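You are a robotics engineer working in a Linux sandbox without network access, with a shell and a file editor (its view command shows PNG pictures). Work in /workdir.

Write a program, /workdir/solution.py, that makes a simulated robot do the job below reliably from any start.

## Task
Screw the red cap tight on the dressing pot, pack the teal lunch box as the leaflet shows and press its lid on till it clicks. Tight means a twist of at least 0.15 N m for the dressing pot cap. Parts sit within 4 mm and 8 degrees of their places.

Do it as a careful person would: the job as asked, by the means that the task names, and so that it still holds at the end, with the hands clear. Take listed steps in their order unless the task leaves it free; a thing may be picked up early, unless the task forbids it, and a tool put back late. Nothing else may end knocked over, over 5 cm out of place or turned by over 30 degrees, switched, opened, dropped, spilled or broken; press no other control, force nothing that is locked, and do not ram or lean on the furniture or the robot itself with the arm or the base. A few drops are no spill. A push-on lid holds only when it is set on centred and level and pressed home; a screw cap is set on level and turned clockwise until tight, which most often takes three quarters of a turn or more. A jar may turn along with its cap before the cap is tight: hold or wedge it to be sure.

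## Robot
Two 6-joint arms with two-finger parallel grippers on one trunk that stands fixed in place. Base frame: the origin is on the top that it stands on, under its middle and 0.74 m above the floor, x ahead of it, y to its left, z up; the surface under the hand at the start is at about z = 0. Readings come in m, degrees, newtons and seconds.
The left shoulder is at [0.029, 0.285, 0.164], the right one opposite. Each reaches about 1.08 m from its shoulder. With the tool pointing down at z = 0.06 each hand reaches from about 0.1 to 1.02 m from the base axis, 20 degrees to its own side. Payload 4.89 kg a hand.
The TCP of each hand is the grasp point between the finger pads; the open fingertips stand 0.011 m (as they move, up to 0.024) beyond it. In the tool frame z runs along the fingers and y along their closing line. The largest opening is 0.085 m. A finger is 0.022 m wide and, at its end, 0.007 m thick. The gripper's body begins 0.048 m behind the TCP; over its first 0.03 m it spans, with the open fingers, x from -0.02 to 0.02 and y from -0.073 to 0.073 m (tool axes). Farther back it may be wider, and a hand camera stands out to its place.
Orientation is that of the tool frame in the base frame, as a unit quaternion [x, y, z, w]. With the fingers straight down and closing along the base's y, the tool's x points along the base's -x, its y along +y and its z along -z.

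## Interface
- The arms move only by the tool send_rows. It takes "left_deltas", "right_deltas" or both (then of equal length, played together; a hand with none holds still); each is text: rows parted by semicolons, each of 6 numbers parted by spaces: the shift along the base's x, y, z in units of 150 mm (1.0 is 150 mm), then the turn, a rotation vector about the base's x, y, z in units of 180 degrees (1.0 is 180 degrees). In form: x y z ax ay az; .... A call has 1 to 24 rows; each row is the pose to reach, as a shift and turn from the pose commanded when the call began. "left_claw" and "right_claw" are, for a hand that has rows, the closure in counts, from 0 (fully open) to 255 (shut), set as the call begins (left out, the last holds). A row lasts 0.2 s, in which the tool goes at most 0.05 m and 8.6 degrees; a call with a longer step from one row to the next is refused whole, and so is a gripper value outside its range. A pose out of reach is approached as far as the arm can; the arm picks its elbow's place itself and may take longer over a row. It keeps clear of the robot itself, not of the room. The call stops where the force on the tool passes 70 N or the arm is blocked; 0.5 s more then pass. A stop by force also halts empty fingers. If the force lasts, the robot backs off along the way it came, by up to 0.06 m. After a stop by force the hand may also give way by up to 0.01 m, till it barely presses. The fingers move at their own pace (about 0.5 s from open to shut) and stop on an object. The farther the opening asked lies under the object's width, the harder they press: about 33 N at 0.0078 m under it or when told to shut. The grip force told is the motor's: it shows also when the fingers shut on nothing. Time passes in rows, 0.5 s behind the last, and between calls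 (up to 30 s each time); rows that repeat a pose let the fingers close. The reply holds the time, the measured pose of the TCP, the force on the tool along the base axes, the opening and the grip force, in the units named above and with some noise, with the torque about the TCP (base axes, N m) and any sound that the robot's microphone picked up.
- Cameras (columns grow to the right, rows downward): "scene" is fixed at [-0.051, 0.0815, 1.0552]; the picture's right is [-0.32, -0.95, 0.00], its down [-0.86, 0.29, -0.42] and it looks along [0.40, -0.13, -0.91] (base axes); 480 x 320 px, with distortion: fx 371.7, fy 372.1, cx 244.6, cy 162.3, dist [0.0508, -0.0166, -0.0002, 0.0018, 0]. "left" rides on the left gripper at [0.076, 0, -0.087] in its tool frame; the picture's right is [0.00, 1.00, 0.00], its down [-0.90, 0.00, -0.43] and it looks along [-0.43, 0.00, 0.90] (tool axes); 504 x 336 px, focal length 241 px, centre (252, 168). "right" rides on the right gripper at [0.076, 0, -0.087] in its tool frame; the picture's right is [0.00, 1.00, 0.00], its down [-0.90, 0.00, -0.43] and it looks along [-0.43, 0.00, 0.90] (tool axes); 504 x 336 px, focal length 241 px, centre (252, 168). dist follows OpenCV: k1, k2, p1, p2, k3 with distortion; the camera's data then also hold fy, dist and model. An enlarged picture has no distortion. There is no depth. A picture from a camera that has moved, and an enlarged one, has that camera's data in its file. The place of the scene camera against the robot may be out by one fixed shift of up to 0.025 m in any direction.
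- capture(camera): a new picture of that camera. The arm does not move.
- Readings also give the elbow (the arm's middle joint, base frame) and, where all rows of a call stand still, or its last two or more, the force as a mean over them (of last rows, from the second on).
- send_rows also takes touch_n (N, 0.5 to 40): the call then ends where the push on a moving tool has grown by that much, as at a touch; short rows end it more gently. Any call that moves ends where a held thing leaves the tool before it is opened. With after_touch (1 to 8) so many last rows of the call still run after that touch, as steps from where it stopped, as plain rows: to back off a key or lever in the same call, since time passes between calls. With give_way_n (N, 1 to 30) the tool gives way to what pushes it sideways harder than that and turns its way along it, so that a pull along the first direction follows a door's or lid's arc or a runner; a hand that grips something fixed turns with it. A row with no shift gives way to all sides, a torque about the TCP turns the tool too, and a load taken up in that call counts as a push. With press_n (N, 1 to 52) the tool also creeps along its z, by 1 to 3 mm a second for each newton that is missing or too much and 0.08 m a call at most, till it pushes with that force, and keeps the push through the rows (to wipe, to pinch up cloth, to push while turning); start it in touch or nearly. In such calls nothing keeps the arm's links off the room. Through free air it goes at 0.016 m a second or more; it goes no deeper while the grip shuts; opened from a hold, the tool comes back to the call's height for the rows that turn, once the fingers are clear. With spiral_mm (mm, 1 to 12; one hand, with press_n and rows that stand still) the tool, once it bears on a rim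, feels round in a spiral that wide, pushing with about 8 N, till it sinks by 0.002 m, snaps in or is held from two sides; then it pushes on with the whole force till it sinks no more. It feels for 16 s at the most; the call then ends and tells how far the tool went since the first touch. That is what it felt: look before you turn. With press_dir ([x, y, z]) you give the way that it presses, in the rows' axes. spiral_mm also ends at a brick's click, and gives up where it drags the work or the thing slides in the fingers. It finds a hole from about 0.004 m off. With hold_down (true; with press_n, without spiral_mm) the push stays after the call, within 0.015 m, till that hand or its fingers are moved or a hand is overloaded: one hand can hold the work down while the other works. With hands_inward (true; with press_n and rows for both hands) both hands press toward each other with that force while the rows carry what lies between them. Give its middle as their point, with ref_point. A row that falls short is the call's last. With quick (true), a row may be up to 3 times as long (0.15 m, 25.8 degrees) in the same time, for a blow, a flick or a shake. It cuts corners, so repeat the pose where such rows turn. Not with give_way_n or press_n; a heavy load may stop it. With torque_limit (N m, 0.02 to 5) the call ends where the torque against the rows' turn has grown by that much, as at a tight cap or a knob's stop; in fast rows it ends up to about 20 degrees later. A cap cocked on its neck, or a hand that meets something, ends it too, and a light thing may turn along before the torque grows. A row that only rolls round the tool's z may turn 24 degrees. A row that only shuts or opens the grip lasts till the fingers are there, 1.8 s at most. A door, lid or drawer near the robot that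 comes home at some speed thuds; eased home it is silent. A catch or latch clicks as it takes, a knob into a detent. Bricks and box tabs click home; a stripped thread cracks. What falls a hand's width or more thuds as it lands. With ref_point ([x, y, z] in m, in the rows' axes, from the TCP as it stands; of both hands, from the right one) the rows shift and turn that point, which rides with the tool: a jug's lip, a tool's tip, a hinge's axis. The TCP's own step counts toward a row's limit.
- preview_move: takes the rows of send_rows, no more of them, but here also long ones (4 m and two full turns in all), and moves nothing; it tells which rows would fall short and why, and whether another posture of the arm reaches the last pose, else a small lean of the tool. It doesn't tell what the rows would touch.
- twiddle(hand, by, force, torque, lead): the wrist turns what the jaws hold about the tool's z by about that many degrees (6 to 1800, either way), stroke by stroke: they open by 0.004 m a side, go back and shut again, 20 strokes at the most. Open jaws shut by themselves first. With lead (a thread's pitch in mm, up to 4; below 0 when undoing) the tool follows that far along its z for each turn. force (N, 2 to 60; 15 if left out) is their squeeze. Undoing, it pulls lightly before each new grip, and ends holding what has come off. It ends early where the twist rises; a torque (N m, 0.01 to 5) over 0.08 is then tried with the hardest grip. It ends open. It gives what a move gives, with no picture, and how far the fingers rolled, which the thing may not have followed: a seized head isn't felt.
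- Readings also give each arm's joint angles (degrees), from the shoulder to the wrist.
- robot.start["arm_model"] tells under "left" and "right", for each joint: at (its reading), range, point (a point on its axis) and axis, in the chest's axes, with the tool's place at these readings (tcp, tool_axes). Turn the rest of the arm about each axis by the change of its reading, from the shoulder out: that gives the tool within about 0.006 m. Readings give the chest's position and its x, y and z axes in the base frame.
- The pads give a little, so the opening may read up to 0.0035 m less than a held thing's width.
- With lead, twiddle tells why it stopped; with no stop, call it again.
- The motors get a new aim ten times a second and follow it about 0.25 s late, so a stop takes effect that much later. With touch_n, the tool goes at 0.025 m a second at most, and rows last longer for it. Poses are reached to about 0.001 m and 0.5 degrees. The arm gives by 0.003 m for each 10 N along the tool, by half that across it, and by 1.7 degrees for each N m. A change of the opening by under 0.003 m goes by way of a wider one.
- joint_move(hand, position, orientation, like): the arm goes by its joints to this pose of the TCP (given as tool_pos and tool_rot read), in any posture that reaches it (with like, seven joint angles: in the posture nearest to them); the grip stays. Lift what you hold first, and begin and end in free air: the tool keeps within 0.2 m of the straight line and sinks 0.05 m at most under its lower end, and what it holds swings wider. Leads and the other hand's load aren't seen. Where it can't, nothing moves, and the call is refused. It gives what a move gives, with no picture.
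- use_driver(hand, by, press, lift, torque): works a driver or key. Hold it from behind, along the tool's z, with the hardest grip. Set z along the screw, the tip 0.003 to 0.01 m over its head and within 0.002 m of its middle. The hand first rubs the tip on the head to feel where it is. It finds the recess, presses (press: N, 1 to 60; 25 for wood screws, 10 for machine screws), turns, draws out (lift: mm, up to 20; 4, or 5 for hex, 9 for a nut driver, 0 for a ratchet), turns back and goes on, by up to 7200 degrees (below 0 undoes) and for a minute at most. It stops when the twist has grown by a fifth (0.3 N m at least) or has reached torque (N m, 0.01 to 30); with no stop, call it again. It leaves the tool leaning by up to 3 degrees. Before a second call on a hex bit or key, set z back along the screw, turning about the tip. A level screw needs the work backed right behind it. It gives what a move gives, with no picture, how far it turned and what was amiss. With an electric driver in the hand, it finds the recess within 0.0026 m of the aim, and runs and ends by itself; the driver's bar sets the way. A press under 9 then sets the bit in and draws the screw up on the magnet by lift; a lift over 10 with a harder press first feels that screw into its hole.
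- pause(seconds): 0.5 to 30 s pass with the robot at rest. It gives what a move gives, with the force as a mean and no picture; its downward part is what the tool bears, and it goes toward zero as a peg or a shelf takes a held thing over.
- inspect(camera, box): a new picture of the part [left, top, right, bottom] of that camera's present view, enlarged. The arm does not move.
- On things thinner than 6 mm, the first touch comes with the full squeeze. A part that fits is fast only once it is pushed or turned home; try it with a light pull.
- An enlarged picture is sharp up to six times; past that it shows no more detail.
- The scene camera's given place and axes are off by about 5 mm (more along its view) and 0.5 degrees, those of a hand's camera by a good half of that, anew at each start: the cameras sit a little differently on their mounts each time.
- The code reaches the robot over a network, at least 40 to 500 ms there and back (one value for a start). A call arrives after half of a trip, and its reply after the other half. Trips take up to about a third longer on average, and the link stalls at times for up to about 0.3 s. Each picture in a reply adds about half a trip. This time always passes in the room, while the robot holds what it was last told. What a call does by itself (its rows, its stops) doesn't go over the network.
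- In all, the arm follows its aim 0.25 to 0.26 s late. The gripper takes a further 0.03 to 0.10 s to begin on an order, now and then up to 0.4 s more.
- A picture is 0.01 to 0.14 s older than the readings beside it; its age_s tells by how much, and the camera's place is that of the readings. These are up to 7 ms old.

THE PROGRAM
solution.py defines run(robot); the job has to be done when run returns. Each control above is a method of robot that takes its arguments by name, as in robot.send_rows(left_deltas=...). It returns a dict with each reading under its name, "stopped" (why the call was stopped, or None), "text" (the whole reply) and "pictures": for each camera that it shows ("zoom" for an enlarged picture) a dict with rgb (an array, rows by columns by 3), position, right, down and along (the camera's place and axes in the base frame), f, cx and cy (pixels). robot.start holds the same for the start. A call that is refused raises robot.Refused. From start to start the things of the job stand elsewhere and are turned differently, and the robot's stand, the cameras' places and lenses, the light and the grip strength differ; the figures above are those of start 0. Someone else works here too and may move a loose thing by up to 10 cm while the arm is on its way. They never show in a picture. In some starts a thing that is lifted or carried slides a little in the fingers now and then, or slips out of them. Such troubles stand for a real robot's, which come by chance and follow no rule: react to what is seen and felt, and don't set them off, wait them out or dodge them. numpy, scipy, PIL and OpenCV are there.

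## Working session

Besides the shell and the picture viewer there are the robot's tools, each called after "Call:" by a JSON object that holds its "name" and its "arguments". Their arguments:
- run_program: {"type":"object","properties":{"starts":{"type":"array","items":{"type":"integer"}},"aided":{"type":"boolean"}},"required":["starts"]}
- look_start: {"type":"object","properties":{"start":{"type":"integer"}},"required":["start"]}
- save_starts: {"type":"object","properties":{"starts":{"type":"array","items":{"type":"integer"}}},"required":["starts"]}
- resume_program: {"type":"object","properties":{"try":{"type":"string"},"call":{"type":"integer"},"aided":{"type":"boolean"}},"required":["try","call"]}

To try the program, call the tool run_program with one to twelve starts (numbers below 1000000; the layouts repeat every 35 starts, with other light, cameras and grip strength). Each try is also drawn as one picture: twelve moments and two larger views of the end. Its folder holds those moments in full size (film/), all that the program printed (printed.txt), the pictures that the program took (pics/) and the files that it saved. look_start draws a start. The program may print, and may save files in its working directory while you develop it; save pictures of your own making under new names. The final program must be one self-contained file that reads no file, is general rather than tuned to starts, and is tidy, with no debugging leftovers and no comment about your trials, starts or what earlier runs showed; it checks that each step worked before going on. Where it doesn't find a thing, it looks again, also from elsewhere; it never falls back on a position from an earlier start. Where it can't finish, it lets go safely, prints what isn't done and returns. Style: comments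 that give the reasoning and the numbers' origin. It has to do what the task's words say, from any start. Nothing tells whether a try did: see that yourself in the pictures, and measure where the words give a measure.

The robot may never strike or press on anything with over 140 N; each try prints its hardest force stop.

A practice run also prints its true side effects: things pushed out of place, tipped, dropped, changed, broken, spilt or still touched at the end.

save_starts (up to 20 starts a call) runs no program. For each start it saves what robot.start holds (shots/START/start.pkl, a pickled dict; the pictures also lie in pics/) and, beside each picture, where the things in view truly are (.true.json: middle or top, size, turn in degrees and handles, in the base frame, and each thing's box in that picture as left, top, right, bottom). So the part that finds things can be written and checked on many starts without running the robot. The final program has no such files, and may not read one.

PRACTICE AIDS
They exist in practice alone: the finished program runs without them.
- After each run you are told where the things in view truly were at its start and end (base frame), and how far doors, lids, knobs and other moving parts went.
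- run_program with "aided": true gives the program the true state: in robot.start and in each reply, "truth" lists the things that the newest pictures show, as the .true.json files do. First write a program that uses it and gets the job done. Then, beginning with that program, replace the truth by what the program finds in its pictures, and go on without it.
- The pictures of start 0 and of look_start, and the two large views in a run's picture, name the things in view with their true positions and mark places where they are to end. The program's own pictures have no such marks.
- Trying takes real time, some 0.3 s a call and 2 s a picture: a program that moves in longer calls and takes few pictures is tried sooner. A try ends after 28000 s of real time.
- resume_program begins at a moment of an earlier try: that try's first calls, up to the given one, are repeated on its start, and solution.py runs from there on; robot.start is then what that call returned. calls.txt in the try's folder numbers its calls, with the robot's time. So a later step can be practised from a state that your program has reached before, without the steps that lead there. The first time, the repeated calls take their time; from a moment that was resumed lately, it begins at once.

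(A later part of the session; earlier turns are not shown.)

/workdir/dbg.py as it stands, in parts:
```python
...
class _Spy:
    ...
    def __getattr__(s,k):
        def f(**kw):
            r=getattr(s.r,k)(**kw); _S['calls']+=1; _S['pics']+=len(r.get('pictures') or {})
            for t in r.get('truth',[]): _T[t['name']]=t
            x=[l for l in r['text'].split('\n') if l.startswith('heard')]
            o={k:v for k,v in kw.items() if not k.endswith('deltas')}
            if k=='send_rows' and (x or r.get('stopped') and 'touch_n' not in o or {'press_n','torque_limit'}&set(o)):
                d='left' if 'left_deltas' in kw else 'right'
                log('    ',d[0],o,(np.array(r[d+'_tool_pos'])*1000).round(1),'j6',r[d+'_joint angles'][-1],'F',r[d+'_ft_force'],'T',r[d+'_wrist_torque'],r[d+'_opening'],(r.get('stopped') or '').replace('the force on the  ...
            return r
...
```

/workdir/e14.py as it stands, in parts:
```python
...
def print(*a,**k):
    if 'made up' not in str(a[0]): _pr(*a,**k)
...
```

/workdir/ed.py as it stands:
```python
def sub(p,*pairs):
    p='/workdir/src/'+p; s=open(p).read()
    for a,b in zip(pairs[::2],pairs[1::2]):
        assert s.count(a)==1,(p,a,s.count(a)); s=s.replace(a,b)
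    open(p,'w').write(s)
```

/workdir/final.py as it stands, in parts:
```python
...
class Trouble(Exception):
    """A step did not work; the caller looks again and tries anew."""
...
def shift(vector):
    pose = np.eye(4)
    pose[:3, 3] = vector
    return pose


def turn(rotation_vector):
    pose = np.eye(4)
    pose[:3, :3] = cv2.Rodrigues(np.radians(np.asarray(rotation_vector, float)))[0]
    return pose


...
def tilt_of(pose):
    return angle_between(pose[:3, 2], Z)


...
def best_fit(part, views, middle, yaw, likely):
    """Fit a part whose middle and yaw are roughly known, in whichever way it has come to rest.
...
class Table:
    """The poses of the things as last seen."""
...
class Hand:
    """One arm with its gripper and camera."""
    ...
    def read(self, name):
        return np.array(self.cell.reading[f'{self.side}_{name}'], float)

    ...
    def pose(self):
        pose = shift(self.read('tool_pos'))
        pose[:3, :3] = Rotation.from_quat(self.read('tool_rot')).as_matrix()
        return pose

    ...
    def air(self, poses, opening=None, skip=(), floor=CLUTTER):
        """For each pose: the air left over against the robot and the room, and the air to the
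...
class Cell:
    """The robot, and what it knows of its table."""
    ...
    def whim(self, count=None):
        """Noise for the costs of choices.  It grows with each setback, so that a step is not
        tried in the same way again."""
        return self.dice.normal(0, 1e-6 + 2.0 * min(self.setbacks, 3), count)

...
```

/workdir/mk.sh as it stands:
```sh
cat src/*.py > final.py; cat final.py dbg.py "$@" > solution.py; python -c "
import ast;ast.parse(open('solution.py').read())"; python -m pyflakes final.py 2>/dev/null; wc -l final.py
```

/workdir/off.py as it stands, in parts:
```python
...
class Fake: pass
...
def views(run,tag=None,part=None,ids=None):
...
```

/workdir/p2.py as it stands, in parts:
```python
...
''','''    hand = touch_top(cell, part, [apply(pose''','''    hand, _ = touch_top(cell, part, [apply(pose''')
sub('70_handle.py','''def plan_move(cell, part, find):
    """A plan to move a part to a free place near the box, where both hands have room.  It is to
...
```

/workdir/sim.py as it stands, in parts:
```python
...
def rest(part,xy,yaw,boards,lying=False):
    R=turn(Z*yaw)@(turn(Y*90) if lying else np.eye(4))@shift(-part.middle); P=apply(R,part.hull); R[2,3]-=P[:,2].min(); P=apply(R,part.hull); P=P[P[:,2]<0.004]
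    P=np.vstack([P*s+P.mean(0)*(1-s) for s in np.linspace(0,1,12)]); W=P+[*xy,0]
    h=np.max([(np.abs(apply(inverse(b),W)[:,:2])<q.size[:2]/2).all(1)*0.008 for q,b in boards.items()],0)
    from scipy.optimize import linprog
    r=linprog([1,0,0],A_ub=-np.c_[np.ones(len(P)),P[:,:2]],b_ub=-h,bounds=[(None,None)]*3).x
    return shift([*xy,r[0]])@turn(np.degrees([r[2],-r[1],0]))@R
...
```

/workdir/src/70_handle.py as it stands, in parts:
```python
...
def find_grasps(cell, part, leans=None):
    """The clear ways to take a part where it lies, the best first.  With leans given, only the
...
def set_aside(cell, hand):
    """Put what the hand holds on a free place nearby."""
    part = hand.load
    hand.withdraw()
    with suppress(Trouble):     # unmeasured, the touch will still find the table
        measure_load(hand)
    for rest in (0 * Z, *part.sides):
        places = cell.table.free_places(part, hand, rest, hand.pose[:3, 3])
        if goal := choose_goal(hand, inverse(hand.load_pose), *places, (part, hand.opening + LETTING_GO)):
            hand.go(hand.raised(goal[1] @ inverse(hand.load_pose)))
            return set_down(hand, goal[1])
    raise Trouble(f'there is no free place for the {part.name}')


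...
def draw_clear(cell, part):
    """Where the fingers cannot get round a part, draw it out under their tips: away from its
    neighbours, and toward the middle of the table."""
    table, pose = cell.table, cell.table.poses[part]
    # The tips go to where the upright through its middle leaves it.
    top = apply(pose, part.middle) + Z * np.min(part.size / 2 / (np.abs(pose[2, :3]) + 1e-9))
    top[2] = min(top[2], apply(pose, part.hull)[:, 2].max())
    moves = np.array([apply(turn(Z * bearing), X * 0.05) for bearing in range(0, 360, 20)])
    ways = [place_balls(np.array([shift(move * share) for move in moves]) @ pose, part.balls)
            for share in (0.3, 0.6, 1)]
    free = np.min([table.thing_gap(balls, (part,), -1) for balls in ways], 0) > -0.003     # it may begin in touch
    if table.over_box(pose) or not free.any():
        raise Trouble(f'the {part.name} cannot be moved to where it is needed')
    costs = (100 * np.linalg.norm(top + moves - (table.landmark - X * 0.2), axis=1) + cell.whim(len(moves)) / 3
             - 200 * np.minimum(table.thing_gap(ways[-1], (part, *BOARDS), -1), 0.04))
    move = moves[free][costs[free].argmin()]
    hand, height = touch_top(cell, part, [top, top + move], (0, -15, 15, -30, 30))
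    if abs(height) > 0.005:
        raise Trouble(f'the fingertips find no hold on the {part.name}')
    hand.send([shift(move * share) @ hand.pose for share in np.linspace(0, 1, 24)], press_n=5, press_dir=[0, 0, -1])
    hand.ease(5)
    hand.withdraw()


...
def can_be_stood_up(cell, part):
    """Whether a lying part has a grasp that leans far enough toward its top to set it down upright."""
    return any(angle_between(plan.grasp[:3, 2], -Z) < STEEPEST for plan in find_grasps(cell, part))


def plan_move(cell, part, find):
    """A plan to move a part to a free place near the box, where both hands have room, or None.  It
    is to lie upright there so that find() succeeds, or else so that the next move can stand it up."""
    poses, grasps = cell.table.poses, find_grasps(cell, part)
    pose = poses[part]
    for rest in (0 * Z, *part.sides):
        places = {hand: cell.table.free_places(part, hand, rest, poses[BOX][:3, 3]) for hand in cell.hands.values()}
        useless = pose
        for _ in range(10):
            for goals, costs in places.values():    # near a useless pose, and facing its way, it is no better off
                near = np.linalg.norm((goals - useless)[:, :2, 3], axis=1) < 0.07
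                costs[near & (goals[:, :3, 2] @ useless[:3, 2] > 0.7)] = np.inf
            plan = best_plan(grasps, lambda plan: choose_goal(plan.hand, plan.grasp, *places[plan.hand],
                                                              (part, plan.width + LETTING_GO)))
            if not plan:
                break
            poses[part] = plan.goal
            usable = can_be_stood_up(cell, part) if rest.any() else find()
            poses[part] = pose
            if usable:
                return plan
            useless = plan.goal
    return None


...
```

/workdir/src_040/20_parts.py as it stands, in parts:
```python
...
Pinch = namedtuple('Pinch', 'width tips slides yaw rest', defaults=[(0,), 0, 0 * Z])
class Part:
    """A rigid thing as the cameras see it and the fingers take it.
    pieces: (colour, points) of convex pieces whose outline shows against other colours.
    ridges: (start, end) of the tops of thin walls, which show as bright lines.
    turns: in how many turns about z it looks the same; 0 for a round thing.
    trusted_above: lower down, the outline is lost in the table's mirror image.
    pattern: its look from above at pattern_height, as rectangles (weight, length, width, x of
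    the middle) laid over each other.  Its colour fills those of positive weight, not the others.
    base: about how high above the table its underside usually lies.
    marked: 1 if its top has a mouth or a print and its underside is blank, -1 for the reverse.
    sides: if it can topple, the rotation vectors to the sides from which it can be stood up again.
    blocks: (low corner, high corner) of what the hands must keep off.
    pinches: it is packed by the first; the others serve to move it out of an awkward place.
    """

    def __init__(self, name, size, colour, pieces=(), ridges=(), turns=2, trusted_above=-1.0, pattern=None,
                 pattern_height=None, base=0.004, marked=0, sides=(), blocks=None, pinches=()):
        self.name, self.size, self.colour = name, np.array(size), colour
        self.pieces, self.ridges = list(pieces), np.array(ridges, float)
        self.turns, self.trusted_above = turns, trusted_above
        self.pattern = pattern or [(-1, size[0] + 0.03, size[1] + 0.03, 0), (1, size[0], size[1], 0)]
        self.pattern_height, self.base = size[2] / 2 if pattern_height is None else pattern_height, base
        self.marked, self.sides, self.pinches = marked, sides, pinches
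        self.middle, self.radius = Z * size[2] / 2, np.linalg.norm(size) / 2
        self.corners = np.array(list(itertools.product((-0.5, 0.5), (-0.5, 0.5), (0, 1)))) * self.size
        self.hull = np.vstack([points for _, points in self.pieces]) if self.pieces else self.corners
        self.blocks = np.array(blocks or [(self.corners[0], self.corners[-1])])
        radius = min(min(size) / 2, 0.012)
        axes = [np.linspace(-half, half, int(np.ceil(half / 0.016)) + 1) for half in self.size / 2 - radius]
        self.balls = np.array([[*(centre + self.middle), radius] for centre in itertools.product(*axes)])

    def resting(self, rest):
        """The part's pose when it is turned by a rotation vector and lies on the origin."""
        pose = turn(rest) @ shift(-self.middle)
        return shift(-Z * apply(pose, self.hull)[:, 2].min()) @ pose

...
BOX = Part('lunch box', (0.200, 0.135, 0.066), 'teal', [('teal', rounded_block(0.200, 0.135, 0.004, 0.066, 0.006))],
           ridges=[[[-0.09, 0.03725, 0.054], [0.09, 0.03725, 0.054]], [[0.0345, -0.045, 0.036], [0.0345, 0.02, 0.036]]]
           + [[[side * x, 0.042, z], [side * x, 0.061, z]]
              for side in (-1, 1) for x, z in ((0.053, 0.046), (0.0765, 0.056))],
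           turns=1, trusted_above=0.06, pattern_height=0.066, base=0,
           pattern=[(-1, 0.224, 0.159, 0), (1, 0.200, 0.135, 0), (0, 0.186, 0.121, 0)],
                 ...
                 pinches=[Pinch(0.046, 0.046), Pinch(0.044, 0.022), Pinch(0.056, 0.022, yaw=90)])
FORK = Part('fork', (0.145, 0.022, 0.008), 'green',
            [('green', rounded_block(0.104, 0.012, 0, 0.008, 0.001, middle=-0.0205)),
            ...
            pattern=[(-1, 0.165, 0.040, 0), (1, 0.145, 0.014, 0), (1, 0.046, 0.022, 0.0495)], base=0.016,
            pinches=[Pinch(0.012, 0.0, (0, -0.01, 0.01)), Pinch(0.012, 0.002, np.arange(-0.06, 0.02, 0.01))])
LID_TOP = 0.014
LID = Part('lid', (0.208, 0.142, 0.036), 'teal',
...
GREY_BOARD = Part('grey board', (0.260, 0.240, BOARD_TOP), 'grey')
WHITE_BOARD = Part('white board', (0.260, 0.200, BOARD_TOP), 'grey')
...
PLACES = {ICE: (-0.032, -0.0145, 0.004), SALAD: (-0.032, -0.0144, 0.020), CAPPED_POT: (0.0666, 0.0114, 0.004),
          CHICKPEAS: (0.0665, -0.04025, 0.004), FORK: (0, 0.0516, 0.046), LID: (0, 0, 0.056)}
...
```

```bash
cd /workdir; sed -n 40,150p runs/041_start232/log.txt | grep -v "lunch box" | sed -e 's/err.*tilt/tilt/' -e 's/ sh .*//' | cut -c1-110 | awk '{printf "%s | ", $0; if ($0 ~ /examine/) print ""}' | cut -c1-300; ls runs/041_start232; grep -i -E "stop|force" runs/041_start232/calls.txt | head; cat runs/040_start232/printed.txt | tail -3
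```

```text
[125 p 48 t1009] examine fork at [ 359. -142.    9.] tilt 89.6/90 dyaw 0.4 | 
[128 p 48 t1018] feel True off [0.3 1.2 8.4] [-0.2  0.   0.1] | [128 p 48 t1018] touch_top right lean 0 high 0.4 | [129 p 48 t1020] feel False off [-0.5 -1.  -0.1] [ 0.2 -0.   0.1] | [136 p 52 t1024] examine fork at [ 362. -143.    9.] tilt 89.3/90 dyaw 0.2 | 
[136 p 52 t1024] PRINT Setback: the fork does not come to lie as it is needed. | [144 p 56 t1034] examine lid at [ 401. -344.   24.] tilt 3.3/4 dyaw 0.2 | 
[150 p 60 t1040] examine fork at [ 362. -146.   13.] tilt 30.3/90 dyaw 4.0 | 
[156 p 64 t1047] examine fork at [ 362. -143.   10.] tilt 88.9/90 dyaw 0.3 | 
[172 p 72 t1066] examine fork at [ 362. -144.    9.] tilt 89.6/90 dyaw 0.2 | 
[176 p 72 t1080] feel True off [1.  0.3 8. ] [-0.4 -0.2 -0.1] | [176 p 72 t1080] touch_top left lean 0 high -0.1 | [177 p 72 t1081] feel False off [-0.3 -0.1  0.3] [0. 0. 0.] | [185 p 76 t1092] examine fork at [ 363. -145.    9.] tilt 89.5/90 dyaw 0.4 | 
[188 p 76 t1102] feel True off [-1.3  0.9  7.6] [-0.2  0.  -0.5] | [188 p 76 t1102] touch_top right lean 0 high -0.4 | [189 p 76 t1103] feel False off [ 0.1 -0.1  0.2] [-0.   0.   0.2] | [196 p 80 t1108] examine fork at [ 366. -145.    9.] tilt 89.4/90 dyaw -0.4 | 
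[199 p 80 t1118] feel True off [1.2 2.2 7.9] [0.3 0.1 0.2] | [199 p 80 t1118] touch_top right lean 0 high -0.2 | [200 p 80 t1119] feel False off [-0.5 -0.4 -0.1] [0.1 0.1 0. ] | [207 p 84 t1124] examine fork at [ 371. -146.   10.] tilt 88.9/90 dyaw -0.6 | 
[210 p 84 t1134] feel True off [ 0.9 -0.2  7.6] [ 0.1 -0.2  0.1] | [210 p 84 t1134] touch_top right lean 0 high -0.5 | [211 p 84 t1136] feel False off [-0.4 -0.1  0.1] [ 0.1 -0.1  0. ] | [218 p 88 t1141] examine fork at [ 375. -146.    9.] tilt 88.5/90 dyaw -0.6 | 
[221 p 88 t1151] feel True off [-1.2 -0.1  8. ] [-0.2 -0.1  0.1] | [221 p 88 t1151] touch_top right lean 0 high -0.1 | [222 p 88 t1152] feel False off [-0.1 -0.4 -0.1] [-0.  -0.2  0.1] | [229 p 92 t1159] examine fork at [ 378. -146.    9.] tilt 90.3/90 dyaw -0.4 | 
[229 p 92 t1159] PRINT Setback: the fork does not come to lie as it is needed. | [245 p100 t1178] examine fork at [ 378. -147.    8.] tilt 90.9/90 dyaw -0.3 | 
[249 p100 t1191] feel True off [-0.  -1.3  9.1] [-0.3  0.   0.3] | [249 p100 t1191] touch_top left lean 0 high 1.1 | [250 p100 t1192] feel False off [0.6 0.7 0.1] [ 0.   0.2 -0. ] | [259 p104 t1203] examine fork at [ 383. -147.    9.] tilt 91.2/90 dyaw -0.1 | 
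[263 p104 t1216] feel True off [ 1.6 -1.1  8. ] [0.  0.  0.1] | [263 p104 t1216] touch_top left lean 0 high -0.0 | [264 p104 t1218] feel False off [0.  1.  0.2] [0. 0. 0.] | [272 p108 t1229] examine fork at [ 386. -150.    9.] tilt 91.2/90 dyaw -0.0 | 
[275 p108 t1238] feel True off [-0.7  0.6  8. ] [0.1 0.1 0.1] | [275 p108 t1238] touch_top right lean 0 high 0.0 | [276 p108 t1240] feel False off [-0.2 -0.2  0. ] [0. 0. 0.] | [283 p112 t1246] examine fork at [ 387. -136.    9.] tilt 89.8/90 dyaw 0.2 | 
[287 p112 t1258] feel True off [0.6 0.7 7.4] [-0.3  0.  -0.1] | [287 p112 t1258] touch_top left lean 0 high -0.6 | [288 p112 t1259] feel False off [0.1 0.1 0.4] [0. 0. 0.] | [296 p116 t1269] examine fork at [ 390. -139.    9.] tilt 89.3/90 dyaw -0.1 | 
[299 p116 t1278] feel True off [-0.9 -0.6  7.8] [ 0.2  0.1 -0. ] | [299 p116 t1278] touch_top right lean 0 high -0.2 | [300 p116 t1280] feel False off [ 0.4 -0.5  0.2] [-0.1 -0.1  0. ] | [307 p120 t1287] examine fork at [ 393. -137.    9.] tilt 89.7/90 dyaw -0.4 | 
[307 p120 t1287] PRINT Setback: the fork does not come to lie as it is needed. | [324 p128 t1314] examine fork at [ 394. -136.    9.] tilt 89.0/90 dyaw -0.4 | 
[328 p128 t1326] feel True off [-0.1 -2.2  8.1] [-0.4 -0.1  0. ] | [328 p128 t1326] touch_top left lean 0 high 0.0 | [329 p128 t1328] feel False off [-0.5  0.1 -0.4] [ 0.1 -0.   0. ] | [337 p132 t1337] examine fork at [ 395. -139.   11.] tilt 88.8/90 dyaw -0.1 | 
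[340 p132 t1348] feel True off [0.6 0.5 6.4] [-0.3  0.2 -0.3] | [340 p132 t1348] touch_top right lean 0 high -1.7 | [341 p132 t1349] feel False off [-1.2 -0.7  0.4] [0. 0. 0.] | [349 p136 t1358] examine fork at [ 399. -144.   10.] tilt 89.6/90 dyaw 0.3 | 
[352 p136 t1368] feel True off [-1.1  0.7  6.9] [ 0.2 -0.  -0.2] | [352 p136 t1368] touch_top right lean 0 high -1.2 | [353 p136 t1369] feel False off [-1.2 -0.5  0.2] [0. 0. 0.] | [360 p140 t1375] examine fork at [ 399. -133.    9.] tilt 89.3/90 dyaw 0.2 | 
[364 p140 t1386] feel True off [-0.5 -1.5  8.2] [-0.2 -0.2  0.4] | [364 p140 t1386] touch_top left lean 0 high 0.2 | [365 p140 t1387] feel False off [0.8 0.2 0.7] [0. 0. 0.] | [373 p144 t1397] examine fork at [ 401. -134.    9.] tilt 88.7/90 dyaw -0.1 | 
[377 p144 t1410] feel True off [0. 1. 8.] [0.1 0.1 0.1] | [377 p144 t1410] touch_top left lean 0 high -0.0 | [378 p144 t1412] feel False off [-1.4 -0.1 -0.1] [-0.  -0.1 -0. ] | [386 p148 t1421] examine fork at [ 401. -119.    8.] tilt 89.7/90 dyaw -0.2 | 
[386 p148 t1421] PRINT Setback: the fork does not come to lie as it is needed. | [394 p152 t1432] examine lid at [ 401. -349.   24.] tilt 3.3/4 dyaw -0.4 | 
[401 p156 t1440] examine fork at [ 400. -119.   10.] tilt 90.0/90 dyaw -0.2 | 
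[414 p164 t1455] examine fork at [ 400. -120.    9.] tilt 88.7/90 dyaw -0.4 | 
[418 p164 t1470] feel True off [ 0.8 -2.1  7.5] [ 0.2  0.3 -0.2] | [418 p164 t1470] touch_top left lean 0 high -0.6 | [419 p164 t1472] feel False off [-0.9  0.3  0. ] [-0.5 -0.1  0. ] | [427 p168 t1482] examine fork at [ 404. -124.    9.] tilt 88.1/90 dyaw -0.2 | 
[430 p168 t1491] feel True off [0.1 1.5 7.9] [-0.2  0.1  0.1] | [430 p168 t1491] touch_top right lean 0 high -0.2 | [431 p168 t1492] feel False off [ 0.3 -0.9  0.2] [0. 0. 0.] | [438 p172 t1498] examine fork at [ 404. -110.    9.] tilt 87.6/90 dyaw -0.0 | 
[441 p172 t1508] feel True off [-0.7 -0.2  8. ] [-0.1  0.1  0.1] | [441 p172 t1508] touch_top right lean 0 high -0.0 | [442 p172 t1509] feel False off [0.2 0.9 0.1] [ 0.3  0.1 -0.1] | [450 p176 t1517] examine fork at [403. -93.   9.] tilt 89.8/90 dyaw -0.1 | 
[453 p176 t1525] feel True off [-0.5 -1.2  7.7] [ 0.  -0.  -0.2] | [453 p176 t1525] touch_top left lean 0 high -0.3 | [454 p176 t1526] feel False off [-0.6 -0.2 -0.1] [-0.1 -0.1  0.6] | [463 p180 t1536] examine fork at [402. -78.  10.] tilt 89.4/90 dyaw 0.4 | 
[466 p180 t1544] feel True off [ 0.7 -0.1  6.9] [-0.  -0.2  0. ] | [466 p180 t1544] touch_top left lean 0 high -1.1 | [467 p180 t1546] feel False off [-0.2  0.3 -0.1] [-0.1 -0.1 -0. ] | [476 p184 t1557] examine fork at [403. -71.   9.] tilt 88.5/90 dyaw 0.3 | 
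[476 p184 t1557] PRINT Setback: the fork does not come to lie as it is needed. | [492 p192 t1578] examine fork at [403. -70.   9.] tilt 89.2/90 dyaw 0.1 | 
[495 p192 t1587] feel True off [-2.   0.1  7.9] [-0.1  0.1  0.3] | [495 p192 t1587] touch_top right lean 0 high -0.1 | [496 p192 t1588] feel False off [-0.  -0.2  0.7] [-0.1 -0.1 -0.1] | [503 p196 t1596] examine fork at [405. -58.   4.] tilt 0.0/0 dyaw 0.0 | 
[503 p196 t1596] pick fork right cost 28.0 lean 15 open 0.026 tool yaw -177 goal [0.167 0.025 0.067] | [514 p197 t1612] feel False off [ 0.1  0.6 -0. ] [ 0.1 -0.3 -0.3] last fit fork at [405. -58.   4.] tilt 0.0/0 | 
calls.txt
film
film.png
log.txt
pics
printed.txt
solution.py
views.pkl
Setback: the fork is nowhere to be seen.
The lunch box is packed and shut.
real 2848 cpu 455 calls 1740 pics 928
```

```bash
cd /workdir; grep -n -E "FELL|force|blocked|through" runs/040_start232/log.txt runs/041_start232/log.txt runs/040_start120/log.txt | cut -c1-420 | head; sed -n 288,299p runs/040_start232/log.txt | cut -c1-200; sed -n 150,166p runs/041_start232/log.txt | cut -c1-150; cat src/80_cap.py
```

```text
[1582 p862 t2182] overview 
[1599 p871 t2208] examine fork at [ 383. -119.   12.] err [-1.3 -1.6  2. ] tilt 0.0/90 dyaw 177.7 sh [0.25 0.43] n [177 161] doubt 0.6
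[1605 p875 t2215] examine fork at [ 385. -114.    6.] err [ 0.7  3.1 -3.6] tilt 5.8/90 dyaw -4.5 sh [0.8  0.23] n [178 154] doubt 0.4
[1611 p879 t2221] examine fork at [ 382. -118.   15.] err [-1.7 -1.3  5.2] tilt 55.0/90 dyaw 177.2 sh [0.58 0.3 ] n [158 125] doubt 0.8
[1617 p883 t2227] examine fork at [ 384. -120.   14.] err [ 0.1 -2.8  3.6] tilt 29.8/90 dyaw 6.0 sh [0.2  0.64] n [137 175] doubt 0.7
[1623 p887 t2235] examine fork at [ 383. -114.    7.] err [-0.7  2.5 -2.8] tilt 30.2/90 dyaw 0.5 sh [0.42 0.86] n [106 154] doubt 0.6
[1623 p887 t2235] plan_move fork
[1623 p887 t2235] draw_clear fork
[1626 p887 t2246] feel True off [ 1.2  1.  12.2] [ 0.   0.1 -0.2]
[1626 p887 t2246] touch_top right lean 0 high 4.2
[1627 p887 t2246]      r {'press_n': 5, 'press_dir': [0, 0, -1]} [392.7 -64.5  24. ] j6 -140.5 F [-0.6, -0.9, 3.9] T [-0.03, -0.01, 0.01] 0.0  []
[1635 p891 t2259] examine fork at [ 385. -110.    4.] err [ 0.2 -0.1 -0. ] tilt 0.0/0 dyaw 0.2 sh [0.9  0.95] n [124 172] doubt 0.5
[514 p197 t1612] feel False off [ 0.1  0.6 -0. ] [ 0.1 -0.3 -0.3] last fit fork at [405. -58.   4.] err [-0.1  0.  -0. ] tilt 0.0/0 dyaw 0.1 sh [0.9] 
[516 p197 t1615] pick grip 0.0119 29.4
[519 p198 t1620] in hand fork at [165.  24.  91.] err [0.3 0.5 1. ] tilt 0.2/0 dyaw 0.5 moved [ 0.2 -0.  -0.6] [-0.1  0.   0.3] sh [0.94] [65]
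[520 p199 t1620] sight_box at [218.  17.  33.] err [ 0.5 -0.2 -0. ] tilt 0.0/0 dyaw -0.3
[524 p199 t1624] feel False off [-0.4  0.7  0.2] [-0.2  0.3  0.1]
[527 p199 t1626] release fork [-0.4  0.3 21.1]
[535 p201 t1640] look_into_box fork at [167.  24.  50.] err [ 0.3  1.  -0. ] tilt 0.0/0 dyaw -0.2 sh [0.94 0.81] n [118  74] doubt 0.6 misfit [0.5 0.4
[539 p201 t1649] feel True off [-0.5 -0.8  8.7] [-0.2  0.3 -0. ]
[539 p201 t1649] touch_top left lean 0 high 0.6
[546 p203 t1658] look_into_box salad tub at [228. -16.  40.] err [-0.3  0.6 -0.3] tilt 0.5/0 dyaw -0.4 sh [0.89 0.82] n [96 92] doubt 1.0 misfit [0.3 
[552 p207 t1666] examine lid at [ 401. -350.   24.] err [-0.1  0.3 -0.9] tilt 4.1/4 dyaw -0.7 sh [0.95 0.84] n [152 178] doubt 0.6
[552 p207 t1666] pick lid right cost 25.2 lean 0 open 0.040 tool yaw -174 goal [0.218 0.017 0.056]
[558 p208 t1676] feel False off [0.2 0.6 0.8] [ 0.1 -0.3 -0.2] last fit lid at [ 401. -350.   24.] err [ 0.3  0.4 -0.9] tilt 4.0/4 dyaw -0.4 sh [0.96]
[560 p208 t1679] pick grip 0.0159 29.9
[563 p209 t1687] in hand lid at [218.  16. 107.] err [-0.2  0.3  0.3] tilt 0.5/0 dyaw 0.0 moved [-0.1  0.1 -0.5] [-0.1  0.1  0.1] sh [0.71, 0.74, 0.74
[565 p209 t1689] feel True off [-0.2  0.1 19.2] [ 0.1 -0.   0.4]
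[566 p209 t1689]      r {'press_n': 10, 'spiral_mm': 4} [217.   17.6  98.7] j6 -27.2 F [0.9, -4.2, 9.0] T [-0.07, 0.01, 0.13] 0.0159  []
# ---------------------------------------------------------------------------------------------
# The cap

THREAD_START = 0.051    # height of the cap's lower edge where it sits on the first thread
PITCH = 0.003
RUN_DOWN = 540          # degrees; the 4 mm down to the seat take 480
CAP_OPENING = 0.056     # the fingers turn back round the cap with 6 mm of air on each side
WAITING = 0.09          # how far back the holding hand waits
TIGHT = 0.30            # N m: twice what is asked, and well above the sensor's noise of 0.03
TIGHT_ENOUGH = 0.2      # what must be read at rest: the 0.15 asked for, and the noise of a mean


def turned_about(axis, tool, angle):
    """A tool pose turned anticlockwise about the z axis of another pose."""
    return axis @ turn(Z * angle) @ inverse(axis) @ tool


def cap_grasp(pot, yaw=0):
    return pot @ turn(Z * yaw) @ pinch_pose(CAPPED_POT.pinches[0])


def find_strokes(cell):
    """For each hand that can turn over the pot, its longest clear stroke: (first yaw, degrees)."""
    pot, strokes = cell.table.poses[POT], {}
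    yaws = np.arange(0, 360, 10)
    tools = np.array([cap_grasp(shift(pot[:3, 3]), yaw) for yaw in yaws])
    for hand in cell.hands.values() if tilt_of(pot) < 2.5 and pot[2, 3] < 2 * BOARD_TOP else ():
        body, things = hand.air(tools, 0.06, (POT, CAP), 0)
        air = np.min([body, things - 0.003, hand.air(shift(Z * 0.06) @ tools, 0.06)[0]], 0)
        for steps in range(8, 17, 2):
            least = np.min([np.roll(air, k) for k in range(-1, steps + 2)], 0)
            if least.max() > 0:
                strokes[hand] = yaws[least.argmax()], 10 * steps
    return strokes


def screw_cap_on(cell):
    """Set the cap on the standing pot and run it down.  Ends with the capped pot in a hand."""
    cell.locate(POT)
    strokes = arrange(cell, POT, lambda: find_strokes(cell))
    hand = fetch(cell, CAP, lambda plan: plan.hand in strokes and (-strokes[plan.hand][1] / 40, None)).hand
    yaw, stroke = strokes[hand]
    pot = shift(cell.table.poses[POT][:3, 3]) @ turn(Z * yaw)
    # From 50 mm above its rim, the camera sees the pot past the cap.
    hand.go(pot @ shift(Z * 0.105) @ inverse(hand.load_pose),
            then=[cap_grasp(pot, -angle) for angle in range(0, stroke + 1, 40)])
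    measure_load(hand)
    fit = confirm(POT, [hand.picture(POT.around(pot, 0.012))], pot)
    if fit.share < STILL_THERE:
        raise Trouble('the pot has moved')
    pot = shift(fit.pose[:3, 3]) @ turn(Z * yaw)
    hand.load_pose = squared(hand.load_pose)
    seated = pot @ shift(Z * THREAD_START) @ inverse(hand.load_pose)
    hand.settle(shift(Z * 0.012) @ seated)
    if not hand.feel(shift(-Z * 0.012) @ seated):        # that far, as the cap may slide in the fingers
        raise Trouble('the pot is not under the cap')

    # The thread takes at the first touch, so from here on the two count as one thing.
    cap, hand.load = hand.load_pose, None
    del cell.table.poses[POT]
    cell.table.poses[CAPPED_POT] = pot
    if hand.pose[2, 3] > seated[2, 3] + 0.004:      # on the rim it stands 5 mm higher
        hand.send([hand.pose] * 4, press_n=10, spiral_mm=3)
        hand.ease(10)
    pot[:2, 3] = (hand.pose @ cap)[:2, 3]
    # Pressed on the table, the pot stays put against the light friction of the thread.
    for done in range(0, RUN_DOWN, stroke):
        if done:
            hand.set_opening(CAP_OPENING)
            hand.follow([shift(Z * max(0, THREAD_START - CAP_SEAT - PITCH * done / 360)) @ cap_grasp(pot)])
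            hand.grasp(CAP.size[0])
        rows = [turned_about(pot, hand.pose, -angle) for angle in np.linspace(0, min(stroke, RUN_DOWN - done), 22)]
        hand.send([hand.pose] * 2 + rows, press_n=12)
        hand.ease(12)
    hand.set_opening(CAP_OPENING)
    hand.follow([cap_grasp(pot, -stroke / 2)])
    hand.grasp(CAP.size[0])
    hand.take(CAPPED_POT, pot)
    hand.withdraw()
    return hand


def side_grasp(pot, lean):
    """The tool's pose for holding the pot's body from the side, well under the cap."""
    fingertips = pointing_down([0, 0, 0.016], 0 if lean > 0 else 180, lean) @ shift(Z * 0.012)
    return pot @ fingertips @ shift(-Z * fingertip(POT.size[0]))


def bring_hands_together(cell, hand):
    """Hold the pot that hangs in the hand up in the air, with the other hand open and level before
    it, on the side that faces away from this hand's camera.  Returns that hand's lean."""
    x, y, _ = cell.table.landmark
    options = [(shift([px, py, height]) @ turn(Z * yaw), lean)
               for px in x - np.array([0.06, 0.12, 0.18]) for py in y + np.arange(-0.3, 0.31, 0.1)
               for height, lean in ((0.125, -90), (0.16, -90), (0.19, 90)) for yaw in range(0, 360, 20)]
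    pots = np.array([pot for pot, _ in options])
    tops = np.array([pots @ turn(Z * angle) @ inverse(hand.load_pose) for angle in (0, 30, -30)])
    sides = np.array([[side_grasp(*option) @ shift(-Z * back) for option in options] for back in (WAITING, 0)])
    body, things = np.min([hand.air(top) for top in tops] + [hand.other.air(side, 0.07) for side in sides], 0)
    over_box = block_gap(np.insert(pots[:, None, :3, 3] * [1, 1, 0], 3, 0, axis=2), cell.table.poses[BOX], BOX.size / 2)
    costs = (cell.whim(len(pots)) + 40 * pots[:, 2, 3] - 100 * np.minimum(body, 0.04) - 30 * np.minimum(over_box, 0.1)
             + 5 * np.linalg.norm(pots[:, :3, 3] - hand.pose[:3, 3], axis=1))

    def roomy(k):
        arms = [np.concatenate(solve_arm(side, poses[:, k])[2:], 1)
                for side, poses in ((hand.side, tops), (hand.other.side, sides))]
        return body[k] > 0.005 and things[k] > WAY_MARGIN and ball_gap(arms[0], arms[1].reshape(-1, 4)).min() > 0.06

    hand.other.set_opening(0.07)
    for k in itertools.islice(filter(roomy, np.argsort(costs)), 6):
        with suppress(NoWay):
            hand.other.go(sides[0, k])
            hand.go(tops[0, k], other_stays=True)
            return options[k][1]
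    raise Trouble('the hands find no room to meet')


def read_twist(hand):
    """The torque about the upright at the hand, as the mean of a few readings at rest."""
    twists = []
    for _ in range(3):
        hand.cell.reading = hand.cell.robot.pause(seconds=0.5)
        twists.append(hand.read('wrist_torque')[2])
    return np.mean(twists)


def holds_twist(hand, pot, idle):
    """Whether the cap stands a steady twist.  A stop leaves the arm slack, so it is wound up again
    in steps; against a tight cap each of them adds 0.1 to 0.3 N m."""
    for _ in range(5):
        hand.send([turned_about(pot, hand.pose, -0.8)])
        if read_twist(hand) - idle > TIGHT_ENOUGH:
            return True
    return False


def tighten_cap(cell, hand):
    """Twist the cap tight while the other hand holds the pot; on the table the pot would turn along."""
    holder = hand.other
    hand.load_pose = squared(hand.load_pose)
    lean = bring_hands_together(cell, hand)
    with suppress(Trouble):     # unmeasured, the open fingers still have play enough
        measure_load(hand, [holder.picture(CAPPED_POT.around(hand.pose @ hand.load_pose, 0.015))])
    pot = hand.pose @ squared(hand.load_pose)
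    hold = side_grasp(pot, lean)
    hand.follow([turned_about(pot, hand.pose, 30)])
    start, idle = hand.pose, read_twist(hand)
    try:
        holder.settle(hold @ shift(-Z * 0.05))
        if holder.feel(hold):
            raise Trouble('the holding hand did not get round the pot')
        holder.settle(hold)
        holder.grasp(POT.size[0])
        for _ in range(14):     # strokes of 60 degrees, enough for the whole thread
            stroke = [turned_about(pot, hand.pose, -2.5 * (k + 1)) for k in range(24)]
            if hand.send(stroke, torque_limit=TIGHT) and holds_twist(hand, pot, idle):
                break
            hand.set_opening(CAP_OPENING)
            hand.follow([start])
            hand.grasp(CAP.size[0])
        else:
            raise Trouble('the cap does not come tight')
    finally:
        if hand.load and holder.opening < 0.02:     # the thread had not taken, and only the cap came up
            hand.load, hand.load_pose = CAP, hand.load_pose @ shift(Z * CAP_SEAT)
        holder.set_opening(0.07)
        holder.follow([hold @ shift(-Z * WAITING)], step=0.02)
    cell.cap_is_tight = True
    set_aside(cell, hand)


def find_cap(cell):
    """Find the cap, on the pot or off it.  Returns whether it is on."""
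    poses = cell.table.poses
    if CAPPED_POT not in poses:
        with suppress(Trouble):
            cap = cell.locate(CAP)
            if POT not in poses or gap(cap, poses[POT] @ shift(Z * CAP_SEAT))[0] > 0.015:
                return False
        poses[CAPPED_POT] = poses.pop(POT, poses[CAP])
        del poses[CAP]
    try:
        cell.locate(CAPPED_POT)
    except Trouble:
        poses[POT] = poses[CAP] = poses.pop(CAPPED_POT)
        raise
    return True


def cap_pot(cell):
    """Screw the cap on and tighten it, going on from wherever the cap is found."""
    if cell.cap_is_tight:
        return
    if find_cap(cell):
        hand = fetch(cell, CAPPED_POT, lambda plan: (0, None)).hand
    else:
        hand = screw_cap_on(cell)
    tighten_cap(cell, hand)
```

View /workdir/runs/041_start232/film.png

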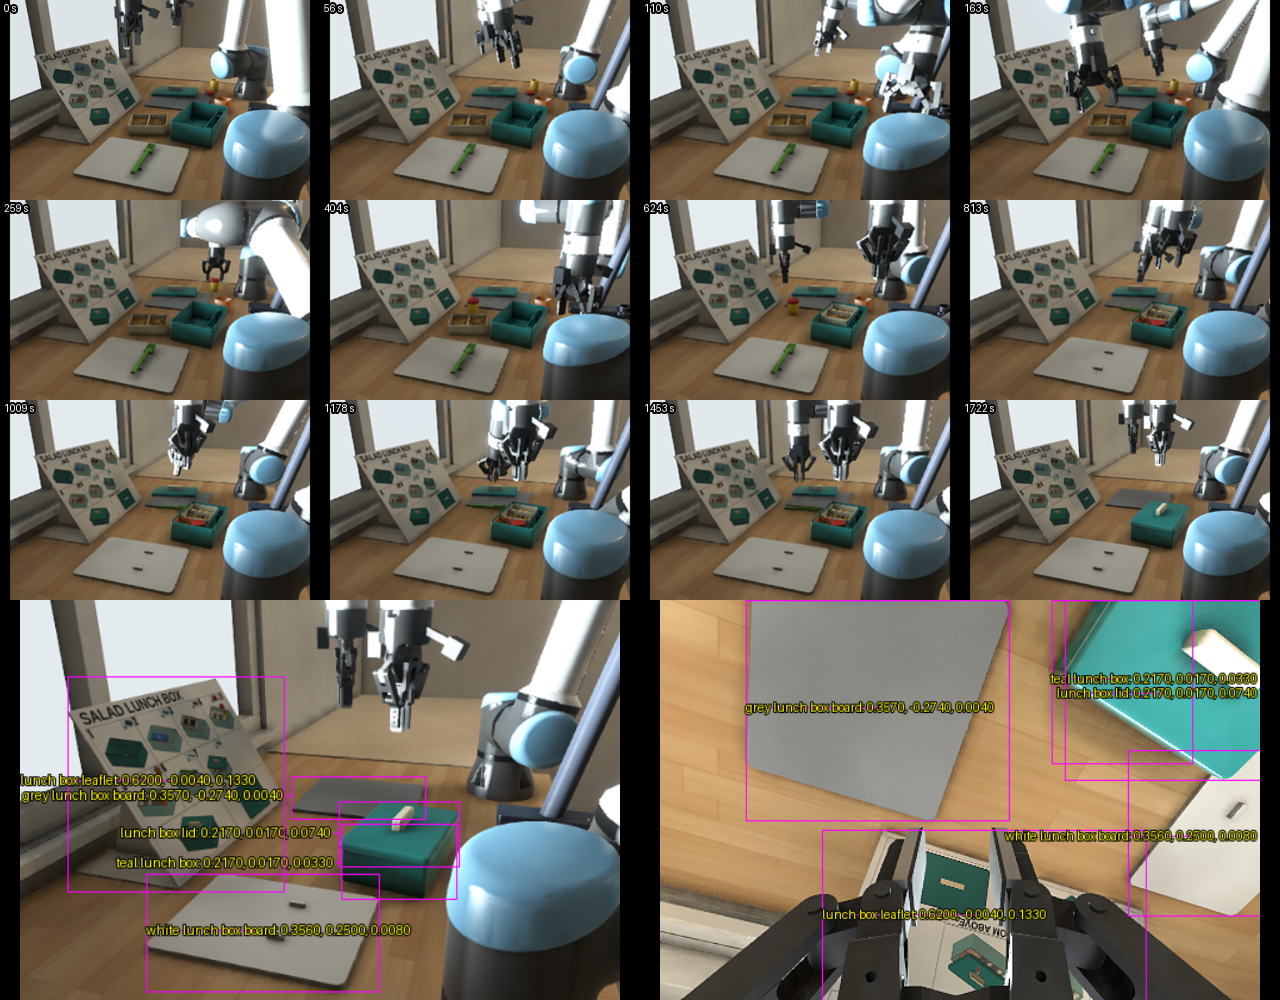

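```bash
cd /workdir; export OMP_NUM_THREADS=1 OPENBLAS_NUM_THREADS=1; cp src_040/70_handle.py src/70_handle.py; python - <<'E'
from ed import sub
sub('20_parts.py',"""    sides: if it can topple, the rotation vectors to the sides from which it can be stood up again.
""","""    sides: if it can topple, the rotation vectors to the sides from which it can be stood up again.
    slants: rotation vectors at which it can be let go, and falls flat by itself.
""",
"""pattern_height=None, base=0.004, marked=0, sides=(), blocks=None, pinches=()):""",
"""pattern_height=None, base=0.004, marked=0, sides=(), slants=(), blocks=None, pinches=()):""",
"""        self.marked, self.sides, self.pinches = marked, sides, pinches
""","""        self.marked, self.sides, self.pinches = marked, sides, pinches
        self.rests = (0 * Z, *sides, *slants)
""",
"""FORK = Part(""","""# Dropped, the fork may stand on its edge; rolled by more than 21 degrees from there, it topples.
FORK = Part(""",
"""            pinches=[Pinch(0.012, 0.0, (0, -0.01, 0.01)), Pinch(0.012, 0.002, np.arange(-0.06, 0.02, 0.01))])
""","""            slants=[X * 58, -X * 58],
            pinches=[Pinch(0.012, 0.0, (0, -0.01, 0.01))]
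            + [Pinch(width, tips, np.arange(-0.06, 0.02, 0.01), rest=rest) for width, tips, rest in
               ((0.012, 0.002, 0 * Z), (0.008, 0.010, X * 90), (0.008, 0.010, -X * 90))])
""")
sub('70_handle.py',"""    for rest in (0 * Z, *part.sides):
        places = cell""","""    for rest in part.rests:
        places = cell""",
"""    for rest in (0 * Z, *part.sides):
        places = {""","""    for rest in part.rests:
        places = {""",
"""            usable = can_be_stood_up(cell, part) if rest.any() else find()
""","""            usable = (not part.sides or can_be_stood_up(cell, part)) if rest.any() else find()
""",
"""is to lie upright there so that find() succeeds, or else so that the next move can stand it up.\"\"\"""",
"""is to lie upright there so that find() succeeds, or else so that it falls flat or that the next
    move can stand it up.\"\"\"""",
"""    if abs(height) > 0.005:
        raise Trouble(f'the fingertips find no hold""","""    if not -0.007 < height < 0.005:     # the handle of a fork on its edge is 5 mm lower than its head
        raise Trouble(f'the fingertips find no hold""")
E
cat > t_fe.py <<'E'
from off import *
V=[v for v in views('040_start232',tag='examine',part=FORK,ids=[242,244])]
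c=Fake(); c.reading={}; c.table=Table(); c.hands={s:Hand(c,s) for s in('left','right')}; c.setbacks=1; c.dice=np.random.default_rng(0); c.whim=lambda n=None:Cell.whim(c,n)
c.table.poses=dict(V[0].things); c.table.poses[GREY_BOARD]=shift([0.356,-0.265,0]); c.table.poses[WHITE_BOARD]=shift([0.356,0.25,0])
t=V[0].truth['lunch fork']; mid=np.array(t['centre'])
f=best_fit(FORK,V,mid,t['yaw'],[]); 
for P in (f.pose, f.pose@shift(FORK.middle)@turn(X*180)@shift(-FORK.middle), c.table.poses[BOX]@shift(PLACES[FORK])@FORK.resting(X*90)):
    c.table.poses[FORK]=P; t0=time.time()
    g=find_grasps(c,FORK); print(len(g))
    p=plan_move(c,FORK,lambda:None); print(p and (p.hand.side,p.goal[:3,3].round(3),tilt_of(p.goal),180-tilt_of(p.goal@p.grasp),p.hand.air((p.goal@p.grasp)[None],0.022,(FORK,),0)),time.time()-t0)
E
python t_fe.py; grep -n "def gripper_balls" -A32 src/40_body.py
```

```text
374
('right', array([ 0.363, -0.022,  0.009]), np.float64(58.000000000071616), np.float64(35.00004857530851), (array([0.10980478]), array([0.00284722]))) 5.071583986282349
374
('right', array([0.403, 0.059, 0.009]), np.float64(58.00000000007161), np.float64(32.00000000018338), (array([0.0877273]), array([0.00209119]))) 5.11820125579834
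0
None 4.126224040985107
46:def gripper_balls(opening):
47-    half, tip = opening / 2, fingertip(opening)
48-    balls = [PALM]
49-    for s in (-1, 1):
50-        # Each finger: (depth behind the tip, distance out from the pad's face, radius).
51-        for depth, out, radius in ((0.004, 0.0035, 0.004), (0.012, 0.004, 0.0045),
52-                                   (0.022, 0.006, 0.007), (0.035, 0.008, 0.009)):
53-            reach = 0.011 - radius
54-            balls.append(chain([-reach, s * (half + out), tip - depth],
55-                               [reach, s * (half + out), tip - depth], radius, 3 if reach > 0.005 else 2))
56-        # Its links, which span the stated 0.073 m when open.
57-        balls.append([[0, s * (half + 0.017), tip - 0.055, 0.015], [0, s * (half * 0.75 + 0.0235), tip - 0.074, 0.017],
58-                      [0, s * (half / 2 + 0.03), tip - 0.095, 0.017]])
59-    return np.vstack(balls)
60-
61-
62-def place_balls(poses, balls):
63-    """Balls given in the tool frame, at each of the tool's poses."""
64-    centres = np.einsum('nij,bj->nbi', poses[:, :3, :3], balls[:, :3]) + poses[:, None, :3, 3]
65-    return np.concatenate([centres, np.broadcast_to(balls[:, 3:], centres.shape[:2] + (1,))], -1)
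66-
67-
68-def solve_arm(side, poses):
69-    """Closed-form joint angles of the elbow-up posture that the arms start in, for an array of
70-    tool poses.  Returns (angles, in reach, balls of the upper arm, balls of forearm and wrist)."""
71-    mirror = MIRROR[side]
72-    tool_x, tool_z = poses[:, :3, 0] * mirror, poses[:, :3, 2] * mirror
73-    wrist = poses[:, :3, 3] * mirror - WRIST_TO_TCP * tool_z
74-    from_foot = wrist - ARM_FOOT
75-    radius = np.hypot(from_foot[:, 0], from_foot[:, 1])
76-    pan = (np.arctan2(from_foot[:, 1], from_foot[:, 0])
77-           - np.arcsin(np.clip(WRIST_OFFSET / (radius + 1e-9), 0, 1)))
78-    ahead = np.stack([np.cos(pan), np.sin(pan), 0 * pan], 1)
```

```bash
cd /workdir; python - <<'E'
s=open('dbg.py').read()
s=s.replace("(x or r.get('stopped') and 'touch_n' not in o or","(x or r.get('stopped') and ('touch_n' not in o or 'as much as was asked' not in r['stopped']) or")
open('dbg.py','w').write(s)
E
sh mk.sh e_res.py
```

```text
2207 final.py
```

Call:
{"name": "resume_program", "arguments": {"try": "040_start232", "call": 556, "aided": true}}

```text
start 232: the program ran to its end; ended at 972 s after 110 calls; force stops 0; side effects: none; picture: runs/042_start232/film.png
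truly, at the start (base frame, m): teal lunch box middle [0.219, 0.016, 0.033], turned 81.0 degrees; salad tub middle [0.389, 0.057, 0.02], turned 14.0 degrees; chickpea tub middle [0.164, -0.181, 0.028], turned -21.0 degrees; dressing pot middle [0.228, -0.448, 0.028], turned -39.0 degrees; lunch fork middle [0.332, 0.25, 0.02], turned -90.0 degrees; dressing pot cap middle [0.237, -0.361, 0.015], turned 7.0 degrees; lunch box lid middle [0.4, -0.341, 0.025], turned -174.0 degrees; lunch box leaflet middle [0.62, -0.004, 0.133], turned -91.0 degrees; grey lunch box board middle [0.356, -0.265, 0.004], turned -90.0 degrees; white lunch box board middle [0.356, 0.25, 0.008], turned -90.0 degrees
truly, at the end (base frame, m): teal lunch box middle [0.218, 0.017, 0.033], turned 82.0 degrees; salad tub middle [0.228, -0.017, 0.04], turned 82.0 degrees; chickpea tub middle [0.268, 0.077, 0.032], turned 81.0 degrees; lunch fork middle [0.167, 0.024, 0.05], turned 82.0 degrees; dressing pot cap middle [0.217, 0.084, 0.058], turned -73.0 degrees; lunch box lid middle [0.218, 0.017, 0.074], turned 82.0 degrees; grey lunch box board middle [0.356, -0.265, 0.004], turned -90.0 degrees; lunch box leaflet middle [0.62, -0.004, 0.133], turned -91.0 degrees; white lunch box board middle [0.356, 0.25, 0.008], turned -90.0 degrees
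left []
real 141 cpu 11 calls 110 pics 25
```

```bash
cd /workdir; cut -c1-210 runs/042_start232/log.txt | head -40
```

```text
[  6 p  4 t816] examine fork at [ 334. -117.    9.] err [-0.7 -0.2 -0.5] tilt 90.8/90 dyaw 0.4 sh [0.52 1.  ] n [120 167] doubt 0.6
[  6 p  4 t816] plan_move fork
[  6 p  4 t816] pick fork right cost -3.9 lean 90 open 0.032 tool yaw 167 goal [ 0.363 -0.022  0.009]
[ 12 p  5 t836] feel False off [-0.7 -0.3 -0.1] [-0.1 -0.1 -0.2] last fit fork at [ 334. -117.   10.] err [-0.7 -0.2 -0.5] tilt 90.8/90 dyaw 0.4 sh [1.] n [112] doubt 2.0
[ 14 p  5 t839] pick grip 0.0082 29.7
[ 17 p  6 t847] in hand fork at [360. -22.  98.] err [ 0.1 -0.3  0. ] tilt 57.8/122 dyaw 0.2 moved [ 0.1  0.1 -0.2] [ 0.  0. -0.] sh [0.91] [85]
[ 18 p  6 t852] feel True off [ 0.   0.7 20.3] [-0.1 -0.2 -0. ]
[ 18 p  6 t852] release fork 0
[ 27 p 10 t862] examine fork at [362. -22.   4.] err [ 0.5 -0.9 -0. ] tilt 0.0/180 dyaw -0.1 sh [0.83 0.98] n [120 169] doubt 0.4
[ 27 p 10 t862] pick fork right cost 41.0 lean 15 open 0.036 tool yaw -91 goal [0.167 0.024 0.067]
[ 37 p 11 t879] feel False off [-0.5 -1.1  1. ] [ 0.5 -0.3  0.1] last fit fork at [361. -21.   4.] err [ 0.2 -0.3 -0. ] tilt 0.0/180 dyaw 0.2 sh [0.91] n [130] doubt 0.6
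[ 39 p 11 t882] pick grip 0.012 29.9
[ 43 p 12 t890] in hand fork at [168.  25.  93.] err [-0.  -0.1  1.2] tilt 0.2/180 dyaw -0.3 moved [-0.1 -0.1 -1.2] [ 0.  -0.  -0.1] sh [0.95] [77]
[ 44 p 13 t890] sight_box at [219.  16.  33.] err [ 0.6 -0.6 -0. ] tilt 0.0/0 dyaw -0.3
[ 52 p 13 t897] feel False off [-0.4  0.1 -0.5] [-0.   0.3  0.3]
[ 59 p 13 t903] release fork [-0.6  0.4 21. ]
[ 66 p 15 t911] look_into_box fork at [167.  24.  50.] err [-0.  0. -0.] tilt 0.0/180 dyaw -0.3 sh [0.83 0.88] n [100  74] doubt 0.8 misfit [0.7 0.3]
[ 69 p 15 t916] feel True off [0.1 0.5 7.6] [-0.1  0.2 -0. ]
[ 69 p 15 t916] touch_top left lean 0 high -0.5
[ 76 p 17 t924] look_into_box salad tub at [228. -17.  39.] err [-0.3  0.2 -0.7] tilt 0.9/0 dyaw -0.3 sh [0.99 0.92] n [ 98 119] doubt 1.2 misfit [0.2 1. ] | capped dressing pot at [217.  85.  32.] err [0.2 0.5
[ 82 p 21 t931] examine lid at [ 400. -341.   24.] err [-0.4 -0.2 -1. ] tilt 4.0/4 dyaw -0.3 sh [0.78 0.97] n [173 154] doubt 0.7
[ 82 p 21 t931] pick lid right cost 25.2 lean 0 open 0.040 tool yaw -174 goal [0.218 0.017 0.056]
[ 90 p 22 t941] feel False off [-0.   0.1  0.5] [0.1 0.2 0.1] last fit lid at [ 400. -341.   24.] err [-0.3  0.3 -1. ] tilt 4.0/4 dyaw -0.2 sh [0.97] n [155] doubt 0.3
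[ 92 p 22 t944] pick grip 0.0161 29.9
[ 95 p 23 t952] in hand lid at [219.  18. 107.] err [ 0.   0.7 -0.6] tilt 0.3/0 dyaw 0.4 moved [-0.3  0.  -0.7] [-0.1 -0.   0.2] sh [0.76] [97]
[ 99 p 23 t956] feel True off [-0.5 -0.2 11. ] [-0.  -0.   0.2]
[100 p 23 t956]      r {'press_n': 15} [218.2  17.3  97. ] j6 -28.0 F [-1.1, -1.6, 13.0] T [-0.06, 0.06, 0.0] 0.0161  []
[101 p 23 t958]      r {'press_n': 25} [217.9  17.   95.9] j6 -28.0 F [-3.6, -5.0, 24.6] T [-0.13, 0.16, 0.0] 0.0161  ['heard: snap']
[102 p 23 t960]      r {'press_n': 35} [218.3  17.8  94.3] j6 -28.1 F [-5.2, -7.5, 33.4] T [-0.17, 0.21, 0.07] 0.0161  []
[103 p 23 t963] release lid [ 0.7  0.1 -1.8]
[110 p 25 t972] look_into_box lid at [218.  17.  73.] err [ 0.2  0.1 -0.7] tilt 0.5/0 dyaw -0.5 sh [0.94 0.93] n [153 169] doubt 0.6 misfit [0.2 0.5]
[110 p 25 t972] PRINT left []
```

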